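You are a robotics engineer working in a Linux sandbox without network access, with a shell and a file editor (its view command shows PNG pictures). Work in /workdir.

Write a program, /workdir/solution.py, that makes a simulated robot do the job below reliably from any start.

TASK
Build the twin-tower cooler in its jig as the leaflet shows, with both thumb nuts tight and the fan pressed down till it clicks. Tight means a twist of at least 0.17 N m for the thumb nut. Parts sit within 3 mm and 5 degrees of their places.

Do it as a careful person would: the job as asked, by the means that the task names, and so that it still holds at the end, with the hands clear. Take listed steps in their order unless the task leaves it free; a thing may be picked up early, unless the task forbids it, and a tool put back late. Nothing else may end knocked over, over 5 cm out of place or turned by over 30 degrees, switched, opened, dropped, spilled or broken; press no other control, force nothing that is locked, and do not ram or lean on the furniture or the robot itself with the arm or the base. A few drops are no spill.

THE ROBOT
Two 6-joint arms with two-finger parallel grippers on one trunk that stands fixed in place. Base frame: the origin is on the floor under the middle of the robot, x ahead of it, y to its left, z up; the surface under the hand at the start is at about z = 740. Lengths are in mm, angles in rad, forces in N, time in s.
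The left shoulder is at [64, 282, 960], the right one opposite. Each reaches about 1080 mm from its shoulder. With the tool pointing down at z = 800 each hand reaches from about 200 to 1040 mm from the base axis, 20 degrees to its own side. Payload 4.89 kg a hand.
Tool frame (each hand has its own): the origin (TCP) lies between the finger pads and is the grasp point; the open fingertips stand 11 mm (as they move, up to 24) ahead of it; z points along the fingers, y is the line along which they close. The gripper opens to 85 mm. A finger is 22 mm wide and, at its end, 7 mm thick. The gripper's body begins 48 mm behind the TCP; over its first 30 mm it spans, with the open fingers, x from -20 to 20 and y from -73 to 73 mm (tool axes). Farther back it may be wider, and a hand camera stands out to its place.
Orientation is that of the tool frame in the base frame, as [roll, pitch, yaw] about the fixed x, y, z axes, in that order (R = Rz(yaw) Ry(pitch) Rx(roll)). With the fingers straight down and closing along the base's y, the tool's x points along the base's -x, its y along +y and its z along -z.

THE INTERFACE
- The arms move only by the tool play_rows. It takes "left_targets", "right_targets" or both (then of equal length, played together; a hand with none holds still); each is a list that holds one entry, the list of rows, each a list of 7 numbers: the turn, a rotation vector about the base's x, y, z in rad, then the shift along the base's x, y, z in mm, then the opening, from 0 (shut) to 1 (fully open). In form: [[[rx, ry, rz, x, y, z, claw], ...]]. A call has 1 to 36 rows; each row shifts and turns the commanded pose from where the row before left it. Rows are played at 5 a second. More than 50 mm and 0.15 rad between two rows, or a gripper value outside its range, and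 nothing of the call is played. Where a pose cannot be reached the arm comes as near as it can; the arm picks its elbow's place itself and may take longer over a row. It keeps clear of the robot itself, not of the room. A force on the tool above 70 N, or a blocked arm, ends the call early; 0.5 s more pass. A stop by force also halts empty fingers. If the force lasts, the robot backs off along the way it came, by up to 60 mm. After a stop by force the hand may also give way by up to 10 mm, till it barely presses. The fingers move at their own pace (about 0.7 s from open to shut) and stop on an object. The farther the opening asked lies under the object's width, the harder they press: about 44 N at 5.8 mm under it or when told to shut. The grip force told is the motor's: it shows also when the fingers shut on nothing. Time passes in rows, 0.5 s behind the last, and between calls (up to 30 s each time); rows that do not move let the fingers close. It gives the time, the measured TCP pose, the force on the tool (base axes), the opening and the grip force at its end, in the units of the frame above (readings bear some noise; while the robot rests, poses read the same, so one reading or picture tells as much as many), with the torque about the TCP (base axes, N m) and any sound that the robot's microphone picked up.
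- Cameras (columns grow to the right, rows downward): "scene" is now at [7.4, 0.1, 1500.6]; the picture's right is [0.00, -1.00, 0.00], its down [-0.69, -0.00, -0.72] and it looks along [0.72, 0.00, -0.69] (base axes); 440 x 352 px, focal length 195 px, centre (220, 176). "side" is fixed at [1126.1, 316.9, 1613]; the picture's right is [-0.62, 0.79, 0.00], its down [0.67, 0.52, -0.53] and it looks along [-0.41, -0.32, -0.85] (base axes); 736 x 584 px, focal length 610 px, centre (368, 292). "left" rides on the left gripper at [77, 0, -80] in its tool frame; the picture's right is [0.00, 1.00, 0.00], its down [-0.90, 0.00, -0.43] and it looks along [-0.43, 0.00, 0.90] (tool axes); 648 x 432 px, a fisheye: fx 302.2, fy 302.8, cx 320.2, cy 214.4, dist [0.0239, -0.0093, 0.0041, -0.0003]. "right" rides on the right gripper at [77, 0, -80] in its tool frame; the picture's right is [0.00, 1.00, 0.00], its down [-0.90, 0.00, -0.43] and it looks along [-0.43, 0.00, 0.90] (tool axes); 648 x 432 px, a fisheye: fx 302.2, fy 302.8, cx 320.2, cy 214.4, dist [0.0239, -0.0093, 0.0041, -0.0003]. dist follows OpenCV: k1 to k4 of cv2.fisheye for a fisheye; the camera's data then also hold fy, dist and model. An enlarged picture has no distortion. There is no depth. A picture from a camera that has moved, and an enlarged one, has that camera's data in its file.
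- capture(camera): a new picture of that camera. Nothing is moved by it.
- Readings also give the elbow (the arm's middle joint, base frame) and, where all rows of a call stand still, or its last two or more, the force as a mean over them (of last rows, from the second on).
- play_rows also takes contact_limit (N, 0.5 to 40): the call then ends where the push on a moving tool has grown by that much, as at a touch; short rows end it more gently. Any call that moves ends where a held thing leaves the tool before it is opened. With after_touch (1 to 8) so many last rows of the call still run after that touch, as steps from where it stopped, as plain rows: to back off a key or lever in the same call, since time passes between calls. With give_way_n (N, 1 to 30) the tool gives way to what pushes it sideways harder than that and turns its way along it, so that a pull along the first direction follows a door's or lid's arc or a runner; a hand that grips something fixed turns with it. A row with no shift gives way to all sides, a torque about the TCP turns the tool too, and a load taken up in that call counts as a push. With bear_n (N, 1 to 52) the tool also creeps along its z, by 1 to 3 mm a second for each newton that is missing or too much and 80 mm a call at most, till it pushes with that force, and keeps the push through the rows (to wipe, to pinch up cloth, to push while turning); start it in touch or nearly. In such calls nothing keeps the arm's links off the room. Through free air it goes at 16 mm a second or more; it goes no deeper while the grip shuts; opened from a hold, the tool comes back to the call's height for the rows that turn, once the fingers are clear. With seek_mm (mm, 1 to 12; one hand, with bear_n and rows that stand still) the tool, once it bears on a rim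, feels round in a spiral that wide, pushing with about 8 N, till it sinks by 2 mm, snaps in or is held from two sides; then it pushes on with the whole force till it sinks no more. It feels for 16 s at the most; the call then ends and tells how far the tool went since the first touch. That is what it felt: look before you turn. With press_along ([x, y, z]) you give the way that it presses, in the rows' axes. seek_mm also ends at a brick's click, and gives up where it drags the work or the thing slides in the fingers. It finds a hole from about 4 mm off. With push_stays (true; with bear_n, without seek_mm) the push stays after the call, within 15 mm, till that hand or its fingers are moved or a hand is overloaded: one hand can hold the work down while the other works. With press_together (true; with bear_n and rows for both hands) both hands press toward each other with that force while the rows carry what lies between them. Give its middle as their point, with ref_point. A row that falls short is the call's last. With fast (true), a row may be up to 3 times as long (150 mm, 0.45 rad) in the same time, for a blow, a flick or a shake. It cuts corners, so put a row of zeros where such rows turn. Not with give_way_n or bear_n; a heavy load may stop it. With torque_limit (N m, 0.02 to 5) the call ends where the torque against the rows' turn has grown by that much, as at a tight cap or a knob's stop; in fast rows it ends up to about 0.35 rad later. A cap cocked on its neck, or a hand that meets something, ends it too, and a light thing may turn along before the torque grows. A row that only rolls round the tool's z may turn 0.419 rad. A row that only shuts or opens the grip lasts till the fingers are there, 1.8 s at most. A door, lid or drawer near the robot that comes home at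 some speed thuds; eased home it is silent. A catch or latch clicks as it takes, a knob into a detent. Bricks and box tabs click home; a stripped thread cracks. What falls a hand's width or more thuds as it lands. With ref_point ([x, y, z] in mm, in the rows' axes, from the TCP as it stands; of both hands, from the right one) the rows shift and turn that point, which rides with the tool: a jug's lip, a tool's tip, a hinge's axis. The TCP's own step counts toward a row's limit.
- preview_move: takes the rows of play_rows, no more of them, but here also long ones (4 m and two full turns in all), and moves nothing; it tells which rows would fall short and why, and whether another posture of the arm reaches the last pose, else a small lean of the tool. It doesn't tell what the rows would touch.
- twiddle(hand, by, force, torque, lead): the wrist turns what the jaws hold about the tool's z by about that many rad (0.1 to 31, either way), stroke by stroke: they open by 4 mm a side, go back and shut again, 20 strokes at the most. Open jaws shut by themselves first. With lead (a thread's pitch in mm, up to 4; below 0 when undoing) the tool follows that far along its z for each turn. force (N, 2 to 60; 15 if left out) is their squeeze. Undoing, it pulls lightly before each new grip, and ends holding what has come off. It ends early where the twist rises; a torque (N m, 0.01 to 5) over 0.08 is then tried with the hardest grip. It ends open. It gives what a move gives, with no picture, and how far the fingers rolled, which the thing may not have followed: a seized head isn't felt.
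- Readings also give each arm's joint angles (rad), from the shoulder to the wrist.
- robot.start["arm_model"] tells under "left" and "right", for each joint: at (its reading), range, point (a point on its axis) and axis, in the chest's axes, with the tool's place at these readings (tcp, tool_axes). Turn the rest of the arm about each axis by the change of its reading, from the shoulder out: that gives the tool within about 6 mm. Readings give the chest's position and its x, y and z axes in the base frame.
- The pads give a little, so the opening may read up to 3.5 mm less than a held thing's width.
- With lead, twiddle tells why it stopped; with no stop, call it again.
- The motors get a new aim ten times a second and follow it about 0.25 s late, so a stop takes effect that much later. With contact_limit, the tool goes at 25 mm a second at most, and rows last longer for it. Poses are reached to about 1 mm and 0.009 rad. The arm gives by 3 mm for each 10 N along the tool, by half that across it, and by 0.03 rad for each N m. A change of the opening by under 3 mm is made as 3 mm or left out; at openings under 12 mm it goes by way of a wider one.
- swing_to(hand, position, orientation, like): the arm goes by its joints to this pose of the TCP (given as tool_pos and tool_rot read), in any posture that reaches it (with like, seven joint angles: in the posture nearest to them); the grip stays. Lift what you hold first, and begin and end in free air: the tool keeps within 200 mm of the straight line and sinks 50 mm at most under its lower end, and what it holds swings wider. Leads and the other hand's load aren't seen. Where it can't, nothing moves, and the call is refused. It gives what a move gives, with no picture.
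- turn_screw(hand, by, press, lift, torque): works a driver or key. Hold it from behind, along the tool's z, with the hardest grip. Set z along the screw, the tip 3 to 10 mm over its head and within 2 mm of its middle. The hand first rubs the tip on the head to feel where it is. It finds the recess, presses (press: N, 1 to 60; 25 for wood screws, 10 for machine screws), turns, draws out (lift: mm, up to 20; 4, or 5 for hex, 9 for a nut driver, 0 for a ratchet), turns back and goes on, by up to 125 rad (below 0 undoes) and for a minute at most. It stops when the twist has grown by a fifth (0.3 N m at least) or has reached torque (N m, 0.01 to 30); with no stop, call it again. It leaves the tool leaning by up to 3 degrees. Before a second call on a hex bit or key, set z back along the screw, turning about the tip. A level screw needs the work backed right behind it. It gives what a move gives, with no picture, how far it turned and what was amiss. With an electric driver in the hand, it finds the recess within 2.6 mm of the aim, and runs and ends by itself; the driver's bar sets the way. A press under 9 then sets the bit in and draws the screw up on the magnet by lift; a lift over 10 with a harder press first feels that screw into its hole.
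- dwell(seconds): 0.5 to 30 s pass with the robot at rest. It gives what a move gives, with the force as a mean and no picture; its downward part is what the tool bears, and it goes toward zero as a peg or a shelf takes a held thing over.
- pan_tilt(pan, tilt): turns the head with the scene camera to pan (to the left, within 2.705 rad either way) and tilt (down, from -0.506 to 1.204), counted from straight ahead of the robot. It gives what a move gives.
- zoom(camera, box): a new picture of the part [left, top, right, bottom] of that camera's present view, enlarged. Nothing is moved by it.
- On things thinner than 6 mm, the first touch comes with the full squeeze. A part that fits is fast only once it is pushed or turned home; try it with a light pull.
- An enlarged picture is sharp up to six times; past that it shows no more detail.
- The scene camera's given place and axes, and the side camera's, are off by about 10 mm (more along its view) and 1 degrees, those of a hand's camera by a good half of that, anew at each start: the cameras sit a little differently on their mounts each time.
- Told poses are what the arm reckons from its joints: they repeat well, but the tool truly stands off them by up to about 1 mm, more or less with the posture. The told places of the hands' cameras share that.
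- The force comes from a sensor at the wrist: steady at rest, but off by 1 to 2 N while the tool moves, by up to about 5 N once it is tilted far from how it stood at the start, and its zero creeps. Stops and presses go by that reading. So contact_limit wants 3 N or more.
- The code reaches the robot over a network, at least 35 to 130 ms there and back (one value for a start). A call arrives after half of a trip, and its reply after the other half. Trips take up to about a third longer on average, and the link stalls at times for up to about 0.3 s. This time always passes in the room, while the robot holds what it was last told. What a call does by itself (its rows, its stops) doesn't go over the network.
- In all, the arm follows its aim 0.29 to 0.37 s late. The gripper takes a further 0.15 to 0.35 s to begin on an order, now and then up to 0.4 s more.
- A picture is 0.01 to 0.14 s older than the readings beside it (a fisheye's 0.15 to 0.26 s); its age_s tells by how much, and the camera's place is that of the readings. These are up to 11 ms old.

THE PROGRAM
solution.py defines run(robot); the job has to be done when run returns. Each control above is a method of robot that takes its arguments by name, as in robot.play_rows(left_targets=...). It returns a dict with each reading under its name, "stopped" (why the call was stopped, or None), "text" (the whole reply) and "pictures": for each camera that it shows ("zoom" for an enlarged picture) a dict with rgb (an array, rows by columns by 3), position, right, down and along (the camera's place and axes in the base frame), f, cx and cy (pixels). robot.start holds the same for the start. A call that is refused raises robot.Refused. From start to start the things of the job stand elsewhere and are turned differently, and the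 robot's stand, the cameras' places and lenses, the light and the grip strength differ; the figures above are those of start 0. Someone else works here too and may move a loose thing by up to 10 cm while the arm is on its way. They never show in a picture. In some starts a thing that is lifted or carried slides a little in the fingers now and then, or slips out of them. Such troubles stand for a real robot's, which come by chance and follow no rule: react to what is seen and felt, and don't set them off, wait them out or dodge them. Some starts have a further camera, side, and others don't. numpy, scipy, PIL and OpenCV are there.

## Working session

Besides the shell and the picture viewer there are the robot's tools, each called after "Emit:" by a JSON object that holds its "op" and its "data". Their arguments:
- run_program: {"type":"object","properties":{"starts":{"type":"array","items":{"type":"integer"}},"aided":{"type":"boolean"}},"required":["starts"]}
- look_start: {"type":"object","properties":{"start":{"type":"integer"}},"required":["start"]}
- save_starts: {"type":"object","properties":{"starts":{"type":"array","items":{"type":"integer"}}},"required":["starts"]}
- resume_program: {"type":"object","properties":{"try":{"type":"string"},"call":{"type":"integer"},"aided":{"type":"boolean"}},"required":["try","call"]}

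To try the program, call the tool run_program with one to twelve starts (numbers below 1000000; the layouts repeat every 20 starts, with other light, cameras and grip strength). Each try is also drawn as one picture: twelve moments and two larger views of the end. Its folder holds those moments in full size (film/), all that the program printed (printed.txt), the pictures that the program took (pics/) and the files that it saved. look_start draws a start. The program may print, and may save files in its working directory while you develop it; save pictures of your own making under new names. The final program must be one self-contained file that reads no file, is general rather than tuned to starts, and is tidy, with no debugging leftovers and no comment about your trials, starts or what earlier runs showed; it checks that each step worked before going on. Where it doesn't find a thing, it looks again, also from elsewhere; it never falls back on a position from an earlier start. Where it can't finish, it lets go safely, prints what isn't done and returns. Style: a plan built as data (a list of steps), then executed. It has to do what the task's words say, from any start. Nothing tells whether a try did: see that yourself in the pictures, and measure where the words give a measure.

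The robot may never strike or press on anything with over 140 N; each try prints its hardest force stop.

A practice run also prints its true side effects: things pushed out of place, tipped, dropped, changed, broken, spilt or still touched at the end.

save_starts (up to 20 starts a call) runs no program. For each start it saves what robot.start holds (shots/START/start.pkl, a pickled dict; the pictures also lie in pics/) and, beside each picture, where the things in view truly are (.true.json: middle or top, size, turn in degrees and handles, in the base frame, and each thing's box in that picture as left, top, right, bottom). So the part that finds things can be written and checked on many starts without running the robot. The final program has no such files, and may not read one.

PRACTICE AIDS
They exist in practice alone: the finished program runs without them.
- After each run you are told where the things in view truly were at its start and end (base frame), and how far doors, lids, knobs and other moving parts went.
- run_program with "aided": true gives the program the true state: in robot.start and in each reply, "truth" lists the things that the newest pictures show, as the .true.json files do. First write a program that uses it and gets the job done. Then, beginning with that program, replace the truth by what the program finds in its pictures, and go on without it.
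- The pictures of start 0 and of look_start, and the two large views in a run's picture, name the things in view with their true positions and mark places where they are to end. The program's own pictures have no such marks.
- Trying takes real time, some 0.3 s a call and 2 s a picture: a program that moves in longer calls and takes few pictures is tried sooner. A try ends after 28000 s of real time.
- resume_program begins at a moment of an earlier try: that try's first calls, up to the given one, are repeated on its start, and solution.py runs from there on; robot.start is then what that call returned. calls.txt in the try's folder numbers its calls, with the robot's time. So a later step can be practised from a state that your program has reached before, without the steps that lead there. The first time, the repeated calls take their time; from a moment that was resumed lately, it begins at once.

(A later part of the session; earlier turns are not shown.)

```bash
cd /workdir; cat src/c_vision.py src/d_search.py
```

```text
# ---------------------------------------------------------------- pictures and edge fitting

first, second = operator.itemgetter(0), operator.itemgetter(1)


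def camera_pose(picture):
    axes = np.column_stack([picture[k] for k in ('right', 'down', 'along')])
    return frame(picture['position'], Rotation.from_matrix(axes).as_matrix())


def project(lens, pose, points):
    q = apply(inv(pose), points)
    xy = q[..., :2] / np.maximum(q[..., 2:], 1e-3)
    if lens.get('model') == 'fisheye':
        r = np.maximum(np.linalg.norm(xy, axis=-1, keepdims=True), 1e-9)
        a = np.arctan(r)
        xy = xy / r * a * np.polyval([*np.array(lens['dist'])[::-1], 1], a * a)
    return xy * [lens['f'], lens.get('fy', lens['f'])] + [lens['cx'] - 0.5, lens['cy'] - 0.5]


class View:
    """A picture from a hand. `told` is the camera's pose as given, `mount` the correction found for it."""

    def __init__(self, picture, mount, tool, fingers):
        self.picture, self.mount, self.tool, self.fingers = picture, mount, tool, fingers
        self.told = camera_pose(picture)
        rgb = cv2.GaussianBlur(np.asarray(picture['rgb'], np.float32), (0, 0), 0.7)
        r, g, b = np.moveaxis(np.log(rgb + 25), 2, 0)
        self.features = np.dstack([(r + 2 * g + b) / 4, 1.2 * (r - g), 0.8 * (b - g)])
        self.size = np.array(rgb.shape[1::-1])

    @property
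    def pose(self):
        return self.told @ self.mount

    def halved(self):
        lens = {key: self.picture[key] / 2 for key in ('f', 'cx', 'cy')}
        rgb = cv2.resize(np.asarray(self.picture['rgb']), None, fx=0.5, fy=0.5, interpolation=cv2.INTER_AREA)
        return View({**self.picture, **lens, 'rgb': rgb}, self.mount, self.tool, self.fingers)

    def project(self, points):
        return project(self.picture, self.pose, points)

    def contains(self, uv, margin=3):
        return ((uv > margin) & (uv < self.size - 1 - margin)).all(-1)

    def clear(self, points, others=()):
        """Which points lie in the picture with nothing known in front of them."""
        ok = self.contains(self.project(points))
        for shape, T in [(self.fingers, self.tool), *others]:
            back = inv(T)
            ok[ok] = ~shape.hides(apply(back, points[ok]), apply(back, self.pose[:3, 3]), 0.8)
        return ok


def sample(image, uv):
    uv = uv.astype(np.float32)
    return cv2.remap(image, uv[..., 0], uv[..., 1], cv2.INTER_LINEAR, borderMode=cv2.BORDER_REPLICATE)


class Edges:
    """The edges of a posed shape that one view should show, and the steps in the picture across each."""

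    def __init__(self, shape, T, view, reach, others=()):
        eye = apply(inv(T), view.pose[:3, 3])
        sight = unit(eye - shape.at)
        front1, front2 = (shape.n1 * sight).sum(1) > 0, (shape.n2 * sight).sum(1) > 0
        shown = np.where(shape.crease, front1 | front2, front1 ^ front2)
        shown[shown] = ~shape.hides(shape.at[shown], eye, -0.12)
        shown[shown] = apply(T, shape.at[shown])[:, 2] > TABLE - 3
        self.whole = shape.weight[shown].sum()
        shown[shown] = view.clear(apply(T, shape.at[shown]), others)
        self.view, self.index = view, np.flatnonzero(shown)
        self.local = shape.at[shown]
        if not len(self.local):
            return
        points = apply(T, self.local)
        self.uv = view.project(points)
        rate = np.stack([(view.project(points + 0.1 * e) - self.uv) / 0.1 for e in np.eye(3)], -1)
        along = np.einsum('nij,nj->ni', rate, shape.along[shown] @ T[:3, :3].T)
        self.across = unit(along[:, ::-1] * [1, -1])
        self.slope = np.einsum('ni,nij->nj', self.across, rate)
        self.scale = np.median(np.linalg.norm(self.slope, axis=1))
        self.weight = shape.weight[shown] * np.minimum(1, 1.3 * np.linalg.norm(along, axis=1) / self.scale)
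        self.span = int(np.ceil(reach * self.scale)) + 3
        offsets = np.arange(-self.span - 1, self.span + 2)
        grid = self.uv[:, None] + offsets[None, :, None] * self.across[:, None]
        stride = np.clip(0.5 * self.scale, 0.8, 1.5)
        profile = np.mean([sample(view.features, grid + k * stride * unit(along)[:, None]) for k in (-2, -1, 0, 1, 2)], 0)
        self.steps = np.linalg.norm(profile[:, 2:] - profile[:, :-2], axis=2)
        low, mid, high = self.steps[:, :-2], self.steps[:, 1:-1], self.steps[:, 2:]
        place = offsets[2:-2] + 0.5 * (low - high) / np.minimum(low - 2 * mid + high, -1e-6)
        strength = np.where((mid > low) & (mid >= high), mid ** 2 / (mid ** 2 + 0.1 ** 2), 0)
        best = np.argsort(-strength, 1)[:, :6]
        self.places = np.take_along_axis(place, best, 1)
        self.strengths = np.take_along_axis(strength, best, 1)

    def match(self, T, blur):
        """Miss (px) of each edge point from the steps near it, and how much that is to be trusted."""
        moved = ((self.view.project(apply(T, self.local)) - self.uv) * self.across).sum(1)
        misses = self.places - moved[:, None]
        sigma = np.hypot(blur * self.scale, 0.7)
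        likely = self.strengths * np.exp(-0.5 * (misses / sigma) ** 2)
        total = likely.sum(1) + 1e-9
        return (likely * misses).sum(1) / total, total / (total + 0.15)

    def jacobian(self, T, pivot):
        points = apply(T, self.local)
        return np.hstack([self.slope, np.cross(points - pivot, self.slope)])


def nudged(T, step, pivot):
    return shift(*(pivot + step[:3])) @ turn(*step[3:]) @ shift(*-pivot) @ T


def fit(shape, T, views, free, reach=3.0, others=(), mount_free=None):
    """Pose at which the shape's edges best meet the pictures, with the share of them that is borne out.

    The columns of `free` are the motions allowed (shift and turn in base axes), each as large as it is
    unsure. With `mount_free` the camera's correction, which the views share, is found along with it.
    """
    free = np.diag(free) if np.ndim(free) == 1 else free
    mount_free = np.zeros(6) if mount_free is None else np.asarray(mount_free)
    n = free.shape[1]
    gone = np.zeros(n + 6)
    sets = []
    for blur in (reach / 2, reach / 4, min(reach / 8, 0.3)):
        sets = [e for e in (Edges(shape, T, v, max(2.5 * blur, 1.0), others) for v in views) if len(e.local)]
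        for sharpness in (1, 1, 0.8, 0.8, 0.6, 0.6):
            pivot = apply(T, shape.middle)
            lhs, rhs = np.eye(n + 6), -gone
            for e in sets:
                miss, trust = e.match(T, blur * sharpness)
                camera = e.view.pose
                by_camera = -e.jacobian(T, camera[:3, 3]) @ np.kron(np.eye(2), camera[:3, :3])
                J = np.hstack([e.jacobian(T, pivot) @ free, by_camera * mount_free])
                w = trust * e.weight / 4
                lhs, rhs = lhs + (J.T * w) @ J, rhs + (J.T * w) @ miss
            step = np.linalg.solve(lhs, rhs)
            gone += step
            T = nudged(T, free @ step[:n], pivot)
            if mount_free.any():
                change = step[n:] * mount_free
                views[0].mount[:] = views[0].mount @ shift(*change[:3]) @ turn(*change[3:])
    seen = sum(e.weight.sum() for e in sets)
    if seen < 0.15 * sum(e.whole for e in sets) + 3:
        return T, 0.0
    return T, sum((e.match(T, 0.2)[1] * e.weight).sum() for e in sets) / seen


def scan(shape, T, view, span, about, others):
    """Of the poses within a span of T, in the axes of the pose `about`, a few whose edges meet the strongest steps."""
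    edges = Edges(shape, T, view, 0, others)
    if not len(edges.local):
        return []
    lever = np.linalg.norm(apply(T, edges.local) - about[:3, 3], axis=1).mean()
    pitch = 1.25 / np.repeat([1, lever], 3)
    grid = np.array(list(itertools.product(*(np.arange(-n, n + 1) for n in np.round(span / pitch)))))
    moves = np.tile(np.eye(4), (len(grid), 1, 1))
    moves[:, :3, 3], moves[:, :3, :3] = (grid * pitch)[:, :3], Rotation.from_rotvec((grid * pitch)[:, 3:]).as_matrix()
    poses = about @ moves @ inv(about) @ T
    some = slice(None, None, 1 + len(edges.local) // 200)
    uv = view.project(edges.local[some] @ poses[:, :3, :3].transpose(0, 2, 1) + poses[:, None, :3, 3])
    soft, across = cv2.GaussianBlur(view.features, (0, 0), 0.45 * edges.scale), 0.7 * edges.scale * edges.across[some]
    steps = ((sample(soft, uv + across) - sample(soft, uv - across)) ** 2).sum(2)
    scores, found = steps / (steps + 0.12 ** 2) @ edges.weight[some], []
    for _ in range(5):
        found.append(poses[scores.argmax()])
        scores[np.abs(grid - grid[scores.argmax()]).max(1) < 2] = 0
    return found


def locate(shape, T, view, slack, span, others=(), about=None):
    """Pose of a thing expected at T, and how well it is seen: within the slack, unless one within the span suits clearly better."""
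    about = shift(*apply(T, shape.middle)) if about is None else about
    axes, span = np.kron(np.eye(2), about[:3, :3]), np.array(span, float)
    near, quality = fit(shape, T, [view], axes * slack, 2, others)
    fits = [fit(shape, U, [view], axes * np.maximum(slack, span / 6), 1.6, others) for U in scan(shape, T, view, span, about, others)]
    far, better = max(fits, key=second, default=(T, 0))
    return (far, better) if better > quality + 0.07 else (near, quality)


def evidence(shape, T, view, others):
    """How much more of a posed shape's edges is borne out by a picture than not."""
    edges = Edges(shape, T, view, 1, others)
    return (edges.match(T, 0.3)[1] - 0.5) @ edges.weight if len(edges.local) else 0.0


# ---------------------------------------------------------------- finding things by colour and outline

CHROMA = {'green': [(-0.35, -0.08), (0, 0), (0.12, 0.04)], 'pale': [(0.22, 0.11), (0.28, 0.07)],
          'blue': [(-0.65, 0.53), (-0.1, 0.43), (0.15, 0.27)], 'copper': [(0.38, 0.05), (0.65, -0.12), (0.8, -0.35)],
          'brass': [(0.3, -0.05), (0.45, -0.2), (0.5, -0.8), (0.27, -0.4)], 'red': [(0.55, 0.05), (0.9, -0.05), (1.25, -0.45)],
          'orange': [(0.6, -0.3), (0.8, -0.65), (1.1, -0.9)]}
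CELL = 2.5
FLAT = np.array([6, 6, 0.3, 0, 0, 0.1])
SNUG = np.array([2, 2, 1, 0.04, 0.04, 0.03])
LOOSE = np.array([6, 6, 8, 0.15, 0.15, 0.1])
MAT = np.dstack(np.meshgrid(np.arange(300, 1220, CELL), np.arange(-600, 600, CELL), indexing='ij'))


@functools.lru_cache(None)
def chroma_tables():
    """For each colour, how well each chroma (against the mat's, from -2 to 2) suits it."""
    grid = np.dstack(np.mgrid[-2:2:0.02, -2:2:0.02])
    away = {colour: np.min([np.linalg.norm(grid - p, axis=2) for a, b in zip(path, path[1:]) for p in np.linspace(a, b, 15)], 0)
            for colour, path in CHROMA.items()}
    nearest = np.min(list(away.values()), 0)
    slack = 0.02 + 0.2 * np.minimum(away['green'], away['pale'])
    return {colour: np.exp(-((d - nearest) / slack) ** 2).astype(np.float32) for colour, d in away.items()}


def likeness(view):
    """For each colour, how well each pixel suits it."""
    light, red, blue = np.moveaxis(view.features, 2, 0)
    mat = (red < -0.12) & (blue < 0.06) & (light > 4.5)
    bright, *tint = np.median(view.features[mat], 0) if mat.sum() > 200 else (5.1, -0.24, -0.1)
    i, j = (np.clip((c - t + 2) / 0.02 + 0.5, 0, 199).astype(int) for c, t in zip((red, blue), tint))
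    like = {colour: table[i, j] for colour, table in chroma_tables().items()}
    for shiny in ('copper', 'brass'):
        like[shiny] = np.maximum(like[shiny], 0.5 * like['pale'] * (light > 5.45))
    like['black'] = np.maximum(like['pale'] * np.clip((bright - 0.2 - light) / 0.25, 0, 1), light < 3.8)
    like['pale'] = like['pale'] * (light > 4.0)
    like['fins'] = np.maximum(like['pale'], like['black'])
    like['print'] = 1 - like['green']
    like['mat'] = like['green'] * (red < tint[0] + 0.11)
    return like


def silhouettes(view, posed, grow=0):
    """For each colour, the pixels that the solids of that colour cover."""
    masks = {}
    for shape, T in posed:
        for solid in shape.solids:
            mask = masks.setdefault(solid.colour, np.zeros(view.size[::-1], np.uint8))
            outline = cv2.convexHull(view.project(apply(T, solid.points)).clip(-2e4, 2e4).round().astype(np.int32))
            cv2.fillConvexPoly(mask, outline, 1)
    return {colour: cv2.dilate(mask, np.ones((2 * grow + 1,) * 2)) for colour, mask in masks.items()}


@functools.lru_cache(None)
def stencil(kind, rest):
    """The lower part of a resting thing from above: its height, its pose, and weights for each colour and its rim."""
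    T = kind.rests[rest]
    middle = apply(T, kind.shape.middle)[:2]
    reach = int(kind.shape.radius / CELL) + 4
    cells = np.dstack(np.mgrid[-reach:reach + 1, -reach:reach + 1]) * CELL + middle
    starts = apply(inv(T), np.c_[cells.reshape(-1, 2), np.full(cells.size // 2, 300)])
    entries = kind.shape.entries(starts, np.tile(-300 * T[2, :3], (len(starts), 1)))
    tops = 300 * (1 - entries.min(0).reshape(cells.shape[:2]))
    colours = np.array([str(s.colour) for s in kind.shape.solids])[entries.argmin(0).reshape(tops.shape)]
    covered = np.isfinite(tops)
    low = covered & (tops < tops[covered].min() + 45)
    masks = {c: (low & (colours == c)).astype(np.float32) for c in kind.colours if (low & (colours == c)).any()}
    total = sum(np.sqrt(mask.sum()) for mask in masks.values())
    rim = cv2.dilate(low.astype(np.float32), np.ones((7, 7))) * ~covered
    return np.median(tops[low]), shift(*-middle) @ T, {c: m / np.sqrt(m.sum()) / total for c, m in masks.items()}, rim / rim.sum()


@functools.lru_cache(None)
def probes(kind):
    """Points in and just outside a thing, with the number of the colour to be found there and their weights."""
    shape, random = kind.shape, np.random.default_rng(0)
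    points = random.uniform(shape.points.min(0) - 9, shape.points.max(0) + 9, (20000, 3))
    depths = np.array([solid.depth(points) for solid in shape.solids])
    colours = np.array([str(solid.colour) for solid in shape.solids])[depths.argmin(0)]
    inner = [points[(np.abs(depths.min(0) + 3) < 1.5) & (colours == c)][:60 // len(kind.colours)] for c in kind.colours]
    groups = [*inner, points[np.abs(depths.min(0) - 6) < 2][:60]]
    shares = [1 / len(inner)] * len(inner) + [-0.7]
    return (np.vstack(groups), np.hstack([[n] * len(group) for n, group in enumerate(groups)]),
            np.hstack([[share / len(group)] * len(group) for share, group in zip(shares, groups)]))


def spare_room(free, posed):
    """For each cell of the table, how far it is from cells that are not free or lie under one of the posed shapes."""
    free = free.copy()
    for shape, T in posed:
        cells = (apply(T, shape.points)[:, 1::-1] - MAT[0, 0, ::-1]) / CELL
        cv2.fillConvexPoly(free, cv2.convexHull(cells.astype(np.int32)), 0)
    return CELL * cv2.distanceTransform(free, cv2.DIST_L2, 5)


def correlate(image, weights, yaw):
    spin = cv2.getRotationMatrix2D((len(weights) // 2,) * 2, float(yaw), 1)
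    return cv2.filter2D(image, -1, cv2.warpAffine(weights, spin, weights.shape), borderType=cv2.BORDER_CONSTANT)


class Search:
    """Looks for things on the mat, in those parts of some views that the known things leave unexplained."""

    def __init__(self, views, known=()):
        self.sharp, self.views, self.known = views, [view.halved() for view in views], []
        self.like = [likeness(view) for view in self.views]
        self.open = [1 - silhouettes(view, [(view.fingers, view.tool)], 2)[None].astype(np.float32) for view in self.views]
        self.taken = [np.zeros_like(free) for free in self.open]
        self.mat = np.zeros(MAT.shape[:2], np.uint8)
        patches = cv2.findContours(self.bare('mat'), cv2.RETR_EXTERNAL, cv2.CHAIN_APPROX_SIMPLE)[0]
        if patches:
            cv2.fillConvexPoly(self.mat, cv2.convexHull(max(patches, key=cv2.contourArea)), 1)
        for shape, T in known:
            self.explain(shape, T)

    def explain(self, shape, T):
        """Take a thing as known: its pixels count as mat from now on."""
        self.known.append((shape, T))
        for view, like, before in zip(self.views, self.like, self.taken):
            masks = silhouettes(view, [(shape, T)], 2)
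            taken = np.max([mask if colour in (None, 'print') else mask * like[colour] for colour, mask in masks.items()], 0)
            like.update({c: np.float32(np.maximum(image, taken) if c == 'green' else image * (1 - taken)) for c, image in like.items()})
            np.maximum(before, taken, out=before)

    def bare(self, colour='green'):
        """The cells of the table that show the mat or a known thing."""
        green = self.from_above([colour], 0)[0][colour] > 0.6
        return cv2.morphologyEx(green.astype(np.uint8), cv2.MORPH_OPEN, np.ones((5, 5)))

    def from_above(self, colours, height, fewest=1):
        """How well each cell of a level plane suits each colour in the mean, and the mat at best, over all views."""
        points = np.dstack([MAT, np.full(MAT.shape[:2], TABLE + height)])
        totals, count, empty = dict.fromkeys(colours, 0), 0, 0
        for view, like, free in zip(self.views, self.like, self.open):
            uv = view.project(points)
            weight = view.contains(uv) * sample(free, uv)
            totals, count = {c: total + weight * sample(like[c], uv) for c, total in totals.items()}, count + weight
            empty = np.maximum(empty, weight * sample(like['green'], uv))
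        return {c: total / np.maximum(count, fewest) for c, total in totals.items()}, empty

    def guesses(self, kind, rest, most=12):
        """Rough poses at which the thing's stencil suits the colours best."""
        height, T, weights, rim = stencil(kind, rest)
        maps, empty = self.from_above(weights, height)
        yaws = np.arange(0, 360 / len(kind.alike) if T[2, 2] > 0.99 else 360, 10)
        if kind is LEAFLET:
            yaws = np.arange(-120, -59, 2.5)
        scores = [sum(correlate(maps[c], w, yaw) for c, w in weights.items()) * (0.15 + 0.85 * correlate(empty, rim, yaw))
                  for yaw in yaws]
        best, which = np.max(scores, 0) * self.mat, np.argmax(scores, 0)
        found = []
        while len(found) < most and best.max() > 0.2:
            cell = np.unravel_index(best.argmax(), best.shape)
            found.append(shift(*MAT[cell], TABLE) @ turn(z=np.radians(yaws[which[cell]])) @ T)
            best[np.linalg.norm(MAT - MAT[cell], axis=2) < max(22, kind.shape.radius / 3)] = 0
        return found

    def tumbles(self, kind, most=10):
        """Rough poses, any way up and at any height, in which the thing best fills the space that has its colours."""
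        layers = [self.from_above(kind.colours, height, 3)[0] for height in np.arange(0, 150, 2 * CELL)]
        around = self.mat * (spare_room(np.ones_like(self.mat), self.known) < 1.5 * kind.shape.radius)
        spaces = np.array([[layer[c] ** 2 * around for layer in layers] for c in kind.colours]).transpose(0, 2, 3, 1)
        spaces = np.pad(np.float32([*spaces, spaces.max(0)]), ((0, 0), (1, 1), (1, 1), (1, 1)))
        origin, cell = np.r_[MAT[0, 0], TABLE] - CELL * np.array([1, 1, 2]), CELL * np.array([1, 1, 2])
        points, space, weights = probes(kind)
        seeds = np.argwhere(spaces[-1] > 0.5 * ndimage.minimum_filter(spaces[-1], (2, 2, 1)).max())
        if not len(seeds):
            return []

        def score(spins, places):
            cells = ((points @ spins.as_matrix().transpose(0, 2, 1) + places[:, None] - origin) / cell).round().astype(int)
            return spaces[(space, *np.moveaxis(cells.clip(0, np.array(spaces.shape[1:]) - 1), 2, 0))] @ weights

        random, count = np.random.default_rng(len(self.views)), 3000
        spins = Rotation.from_quat(random.normal(size=(count, 4)))
        places = origin + cell * random.choice(seeds, count) - spins.apply(random.choice(points[weights > 0], count))
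        scores = score(spins, places)
        for stride in np.geomspace(12, 1, 200):
            spun = Rotation.from_rotvec(random.normal(size=(count, 3)) * stride / kind.shape.radius) * spins
            pivots = random.choice(points, count)
            moved = places + spins.apply(pivots) - spun.apply(pivots) + random.normal(size=(count, 3)) * stride / 3
            new = score(spun, moved)
            better = new > scores
            spins = Rotation.from_quat(np.where(better[:, None], spun.as_quat(), spins.as_quat()))
            places, scores = np.where(better[:, None], moved, places), np.maximum(scores, new)
        found = []
        for i in np.argsort(-scores)[:count // 3]:
            T = frame(places[i], spins[i].as_matrix())
            if len(found) < most and not any(kind.same(T, U, 10, 0.3) for U in found):
                found.append(T)
        return found

    def showing(self, shape, T):
        return [v for v in self.sharp if v.contains(v.project(apply(T, shape.points))).mean() > 0.3]

    def colour_share(self, shape, T):
        """The share of a posed shape's pixels that have its colours; a part may be hidden, but no colour lacking."""
        suited, shown, whole, each = 0, 0, 1, 0
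        for view, like, free, taken in zip(self.views, self.like, self.open, self.taken):
            masks = {c: mask * free for c, mask in silhouettes(view, [(shape, T)]).items() if c}
            covered = np.max(list(masks.values()), 0)
            suited += np.max([mask * like[c] for c, mask in masks.items()], 0).sum()
            shown, whole = shown + (covered * (1 - taken)).sum(), whole + covered.sum()
            each += np.array([((mask * like[c]).sum(), 0.15 * mask.sum() + 0.1) for c, mask in masks.items()])
        return suited / max(shown, 0.4 * whole) * min(1, *each[:, 0] / each[:, 1])

    def can_lie(self, shape, T):
        """Whether a posed shape is over the mat and rests on it or on known things, without being inside them."""
        points = apply(T, shape.at)
        cell = ((points[:, :2].mean(0) - MAT[0, 0]) / CELL).clip(0, np.array(self.mat.shape) - 1).astype(int)
        gap = np.min([points[:, 2] - TABLE, *(other.depth(apply(inv(U), points)) for other, U in self.near(shape, T, 10))], 0)
        return self.mat[tuple(cell)] and gap.min() < 4 and (gap < -3).mean() < 0.04

    def near(self, shape, T, reach):
        middle = apply(T, shape.middle)
        return [(s, U) for s, U in self.known if np.linalg.norm(apply(U, s.middle) - middle) < s.radius + shape.radius + reach]

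    def refined(self, kind, T, free):
        """How well the edges are borne out, and the pose, after fitting them."""
        views, near = self.showing(kind.shape, T), self.near(kind.shape, T, 100)
        for reach in (np.clip(kind.shape.radius / 4, 9, 20), 6, 3) if kind.shape.radius > 50 or free[3] else (9, 3):
            T, quality = fit(kind.shape, T, views, free, reach, near)
        return quality, T

    def at_hints(self, kind, hints):
        """Fitted poses near given ones."""
        for T in hints:
            if self.colour_share(kind.shape, T) > 0.4:
                yield self.refined(kind, T, FLAT if kind.lies_level(T) else SNUG)

    def at_rest(self, kind, rest=0):
        """Fitted poses in one of a thing's ways of lying on the table."""
        for T in self.guesses(kind, rest):
            if self.colour_share(kind.shape, T) > 0.4:
                spun = [nudged(T, np.r_[0, 0, 0, 0, 0, a], apply(T, kind.shape.middle)) for a in (0, np.pi / 2)]
                quality, T = max((self.refined(kind, U, FLAT) for U in spun[:1 + (kind in (PACK, COVER, HOLDER))]), key=first)
                leaning = self.refined(kind, raised(T, 8), LOOSE) if kind is FAN else (0, T)
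                yield max((quality, T), (leaning[0] - 0.03, leaning[1]), key=first)

    def anyhow(self, kind, hints):
        """Fitted poses of a thing that may lie any way up, and on top of others."""
        level = [found for rest in range(len(kind.rests)) for found in self.at_rest(kind, rest)]
        starts = [raised(T, 8) for _, T in level] + [T for T in hints + self.tumbles(kind) if self.colour_share(kind.shape, T) > 0.4]
        leaning = [(quality - 0.03, T) for quality, T in (self.refined(kind, T, LOOSE) for T in starts)]
        return [(quality, T) for quality, T in level + leaning if self.can_lie(kind.shape, T)]

    def best(self, kind, candidates, count, least):
        """The best poses of up to so many things of a kind, and whether each is sure; the sure ones then count as known."""
        pool = list(candidates)
        for _ in range(count if pool else 0):
            score, T = max(((quality * self.colour_share(kind.shape, T), T) for quality, T in pool), key=first)
            if score > least / 2:
                yield score > least, T
            if score <= least:
                break
            self.explain(kind.shape, T)
```

```bash
cd /workdir; cat src/e_arm.py src/f_plan.py
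```

```text
# ---------------------------------------------------------------- the arms

class Setback(Exception):
    """A step did not go as it should."""


def stance(T):
    """A tool pose as six numbers: its turn away from pointing down, and its place."""
    return np.r_[turn_between(DOWN, T), T[:3, 3]]


def between(A, B, step=40.0):
    """Poses from A to B, one row apart, that never wind the wrist through a half turn."""
    a, b = stance(A), stance(B)
    count = int(max(1, np.ceil(distance(A, B) / step), np.ceil(np.linalg.norm((b - a)[:3]) / 0.14)))
    return [shift(*s[3:]) @ turn(*s[:3]) @ DOWN for s in np.linspace(a, b, count + 1)[1:]]


class Arm:
    """One arm with its gripper and camera; `readings` is shared by both arms."""

    def __init__(self, robot, readings, side):
        self.robot, self.readings, self.side = robot, readings, side
        self.sign = 1 if side == 'left' else -1
        self.shoulder = np.add(robot.start['chest position'], robot.start['arm_model'][side]['point'][0])
        self.home = shift(400, self.sign * 520, 1100) @ DOWN
        self.lens, self.mount = robot.start['pictures'][side], np.eye(4)
        self.opening, self.offset = 85.0, np.zeros(3)
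        self.eye = inv(self.pose) @ camera_pose(self.lens)

    def read(self, name):
        return np.array(self.readings[f'{self.side}_{name}'], float)

    @property
    def pose(self):
        return frame(self.read('tool_pos') - self.offset, Rotation.from_euler('xyz', self.read('tool_rot')).as_matrix())

    @property
    def width(self):
        return float(self.read('gripper_width'))

    def align(self, views):
        """Find the level offset of the tool's readings from the camera's, from pictures at several turns of the hand."""
        lhs = np.vstack([np.c_[view.tool[:3, :3], -np.eye(3, 2)] for view in views])
        self.offset[:2] += np.linalg.lstsq(lhs, np.hstack([(view.told - view.tool)[:3, 3] for view in views]), rcond=None)[0][3:]

    def wrist(self, T):
        """For tool poses: how far the elbow is stretched (mm; infinite out of range), and points along the wrist."""
        along = T[..., :3, 2]
        centre = T[..., :3, 3] - 242 * along
        dx, dy, _ = np.moveaxis(centre - self.shoulder, -1, 0)
        pan = np.arctan2(dy, dx) + self.sign * np.arcsin(134 / np.maximum(np.hypot(dx, dy), 134))
        side = np.stack([-np.sin(pan), np.cos(pan), 0 * pan], -1)
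        outward = unit(np.cross(along, side))
        first = centre - 100 * outward
        forearm = first + self.sign * 134 * side
        stretch = np.linalg.norm(forearm - self.shoulder, axis=-1)
        fine = (stretch > 230) & (np.abs((along * side).sum(-1)) < 0.9) & ((T[..., :3, 0] * outward).sum(-1) < 0.94)
        fine &= (np.einsum('...ij,ij', T[..., :3, :3], DOWN[:3, :3]) > -0.4) & (first[..., 2] > TABLE + 90)
        fine &= np.linalg.norm(centre[..., :2] - self.home[:2, 3] * (1, -1), axis=-1) > 300
        return np.where(fine, stretch, np.inf), np.stack([centre, first, (first + forearm) / 2, forearm], -2)

    def reaches(self, *poses):
        return self.wrist(np.array(poses))[0].max() < STRETCH

    def call(self, control, **arguments):
        reply = getattr(self.robot, control)(**arguments)
        self.readings.update(reply)
        return reply

    def row(self, spin=(0, 0, 0), way=(0, 0, 0)):
        return [*map(float, spin), *map(float, way), float(np.clip(self.opening / 85, 0, 1))]

    def rows(self, goals, step=40.0):
        poses = [self.pose]
        for goal in goals:
            poses += between(poses[-1], goal, step)
        return [self.row(turn_between(A, B), (B - A)[:3, 3]) for A, B in zip(poses, poses[1:])]

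    def play(self, rows, **options):
        """Play rows; gives why they were stopped, or None."""
        for first in range(0, len(rows), 36):
            stopped = self.call('play_rows', **{f'{self.side}_targets': [rows[first:first + 36]]}, **options)['stopped']
            if stopped:
                return stopped

    def go(self, *goals, step=40.0):
        stopped = self.play(self.rows(goals, step) + [self.row()] * 2)
        if not stopped and distance(self.pose, goals[-1]) > 2.5:
            stopped = self.play(self.rows(goals[-1:], 10) + [self.row()] * 2)
        if stopped or distance(self.pose, goals[-1]) > 8:
            raise Setback(f'the {self.side} arm did not get there ({stopped})')

    def feel(self, *goals, step=5.0, limit=8.0):
        """Move gently, and stop at a touch."""
        return self.play(self.rows(goals, step), contact_limit=limit)

    def slide(self, level, near=1.0):
        """Move gently up or down to a level; after a touch go on from where the arm has given way, while that gains ground."""
        for _ in range(8):
            before = self.pose[2, 3]
            stopped = self.feel(raised(self.pose, level - before), step=3)
            if not stopped or abs(self.pose[2, 3] - level) < near or abs(self.pose[2, 3] - before) < 0.7:
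                break

    def grip(self, opening):
        self.opening = opening
        self.play([self.row()])
        self.play([self.row()] * 2)

    def viewpoint(self, point, away, yaw):
        """A tool pose within reach from which the camera sees a point from about above."""
        across = np.cross(unit((point - self.shoulder) * (1, 1, 0)), Z)
        for lean in np.arange(0, 0.9, 0.1):
            R = turn(*lean * across) @ turn(z=yaw) @ DOWN
            T = shift(*point) @ R @ shift(*-(self.eye[:3, 3] + away * unit(np.array([-0.15, 0, 1]))))
            if self.reaches(T):
                return T
        raise Setback(f'the {self.side} camera cannot get to see a place')

    def zoom(self, box):
        picture = self.call('zoom', camera=self.side, box=[int(v) for v in box])['pictures']['zoom']
        return View(picture, self.mount, self.pose, jaws(round(self.width)))

    def look(self, points):
        """An enlarged picture of the place where these points are."""
        uv = project(self.lens, self.pose @ self.eye @ self.mount, points)
        size = np.array(self.lens['rgb'].shape[1::-1])
        half = np.minimum(np.maximum(np.ptp(uv, axis=0).max() / 2 + 20, 90), size / 2)
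        middle = np.clip((uv.min(0) + uv.max(0)) / 2, half, size - half)
        return self.zoom([*(middle - half), *(middle + half)])


# ---------------------------------------------------------------- choosing grips

class Thing:
    def __init__(self, kind, pose):
        self.kind, self.pose = kind, pose


Grip = collections.namedtuple('Grip', 'arm pose width')
Move = collections.namedtuple('Move', 'grip goal final')


def opened(width):
    return min(85, width + 10)


@functools.lru_cache(None)
def grips(kind):
    """Tool poses in a thing's frame that pinch it, with their widths, how poor a hold each gives, and the hand's corners.

    The pads come from a side of the thing or aslant, and their leading corner passes the pinched point by the bite.
    """
    found = []
    for (point, axis, width), side, slant, (bite, cost) in itertools.product(
            kind.pinches, np.arange(4) * np.pi / 2, np.arange(-4, 5) * np.pi / 12, ((12, 0), (8, 0.2), (5.3, 0.5), (3.3, 0.9))):
        along = turn(*(side + slant) * axis)[:3, :3] @ (X if axis[2] else -Z)
        sine, across = abs(np.sin(slant)), np.cross(axis, along)
        inset = min(11, 0.75 * bite / max(sine, 0.01))
        tip = point + (bite - inset * sine) / np.cos(slant) * along + np.sign(slant) * (11 - inset) * across
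        T = frame(tip - fingertip(width) * along, np.column_stack([across, axis, along]))
        for T in (T, T @ turn(z=np.pi)):
            if clearance(jaws(width + 2), T, [(kind.shape, np.eye(4))], 1) > 0.3 and clearance(WRIST, T, [(kind.shape, np.eye(4))], 3) >= 3:
                hand = np.vstack([jaws(width).points, jaws(opened(width)).points, WRIST.points])
                found.append((T, width, cost + sine + (11 - inset) / 8, apply(T, hand)))
    return [np.array(column) for column in zip(*found)]


def room(arm, T, width, obstacles, far):
    """Least gap between a posed hand, with its wrist, and the table or the obstacles."""
    far = min(far, apply(T, jaws(width).points)[:, 2].min() - TABLE + 0.5, apply(T, WRIST.points)[:, 2].min() - TABLE - 5)
    far = clearance(WRIST, T, obstacles, clearance(jaws(width), T, obstacles, far))
    links = arm.wrist(T)[1]
    return min([far, *(shape.gap(apply(inv(U), links), 100) - 65 for shape, U in obstacles)])


def grip_room(grip, kind, T, obstacles):
    """Least gap, up to 6 mm, as the hand comes to a thing or leaves it, with it or without."""
    tool, wide, gap = T @ grip.pose, opened(grip.width), 6.0
    for back in (0, 20, 45):
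        gap = room(grip.arm, drawn_back(tool, back), wide, obstacles, gap)
        if gap < 1 or clearance(jaws(wide), drawn_back(tool, back), [(kind.shape, T)], 1) < 0.3:
            return 0.0
    for up in (0, 25, 60):
        gap = room(grip.arm, raised(tool, up), grip.width, obstacles, gap) if gap >= 1 else gap
    return gap


def strain(arm, tools, lift):
    """How awkward tool poses are for an arm that must also draw back and rise from them; infinite out of reach."""
    stretch = np.max([arm.wrist(T)[0] for T in (tools, drawn_back(tools, 60), raised(tools, lift))], 0)
    tilt = np.arccos(np.clip(-tools[..., 2, 2], -1, 1))
    twist = 1 + tools[..., 0, 0]
    cost = (tilt / 0.3) ** 2 + 0.25 * twist + np.maximum(np.minimum(stretch, 900) - 700, 0) / 100
    return np.where((stretch < STRETCH) & (tilt < 1.6), cost, np.inf)


def next_move(arms, part, goals, stops, obstacles, lift, tried):
    """First move of the best way to bring a part to one of the goals, by way of stops on the table if need be."""
    poses, widths, costs, hands = grips(part.kind)
    options = [Grip(arm, T, width) for arm in arms for T, width in zip(poses, widths)]
    places = np.array([part.pose, *goals, *stops])
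    ends = slice(1, 1 + len(goals))
    lifts = [60] + [lift] * len(goals) + [60] * len(stops)
    cost = np.full((len(places), len(arms), len(poses)), np.inf)
    for row, T, up in zip(cost, places, lifts):
        clear = (hands @ T[2, :3]).min(1) + T[2, 3] > TABLE
        row[:, clear] = [strain(arm, T @ poses[clear], up) + costs[clear] / 2 for arm in arms]
    for tool in tried:
        off = inv(tool) @ part.pose @ poses
        cost[0] += 3 * ((np.linalg.norm(off[:, :3, 3], axis=1) < 20) & (np.trace(off, axis1=1, axis2=2) > 3.9))
    cost = cost.reshape(len(places), -1)
    mix = np.sqrt(np.arange(2, 18)).reshape(4, 4)
    tags = np.array([np.hstack([(T @ poses * mix).sum((1, 2)) + widths + arm.sign for arm in arms]) for T in places])
    cost[ends] *= 2
    toll = 4 + 0.5 * (((places @ np.r_[part.kind.shape.middle, 1])[:, 2] - TABLE) / 15) ** 2
    toll[ends] = 0
    checked = np.zeros(cost.shape, bool)
    for _ in range(1500):
        best, ways = np.where(np.arange(len(places)) == 0, 0, np.inf), [[] for _ in places]
        for _ in range(4 if len(stops) else 1):
            onward = best[:, None] + cost
            onward[ends] = np.inf
            total = onward.min(0) + cost + toll[:, None]
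            sources, held, before = onward.argmin(0), total.argmin(1), list(ways)
            for n in np.flatnonzero(total.min(1) < best):
                best[n], ways[n] = total[n, held[n]], before[sources[held[n]]] + [(sources[held[n]], held[n]), (n, held[n])]
        end = 1 + best[ends].argmin()
        if not np.isfinite(best[end]):
            return None
        if all(checked[key] for key in ways[end]):
            n, g = ways[end][1]
            return Move(options[g], places[n], n == end)
        for n, g in ways[end]:
            if not checked[n, g]:
                gap, same = grip_room(options[g], part.kind, places[n], obstacles), np.abs(tags - tags[n, g]) < 1e-6
                cost[same] += 1.5 * (1 - gap / 6) ** 2 if gap >= 1 else np.inf
                checked |= same
```

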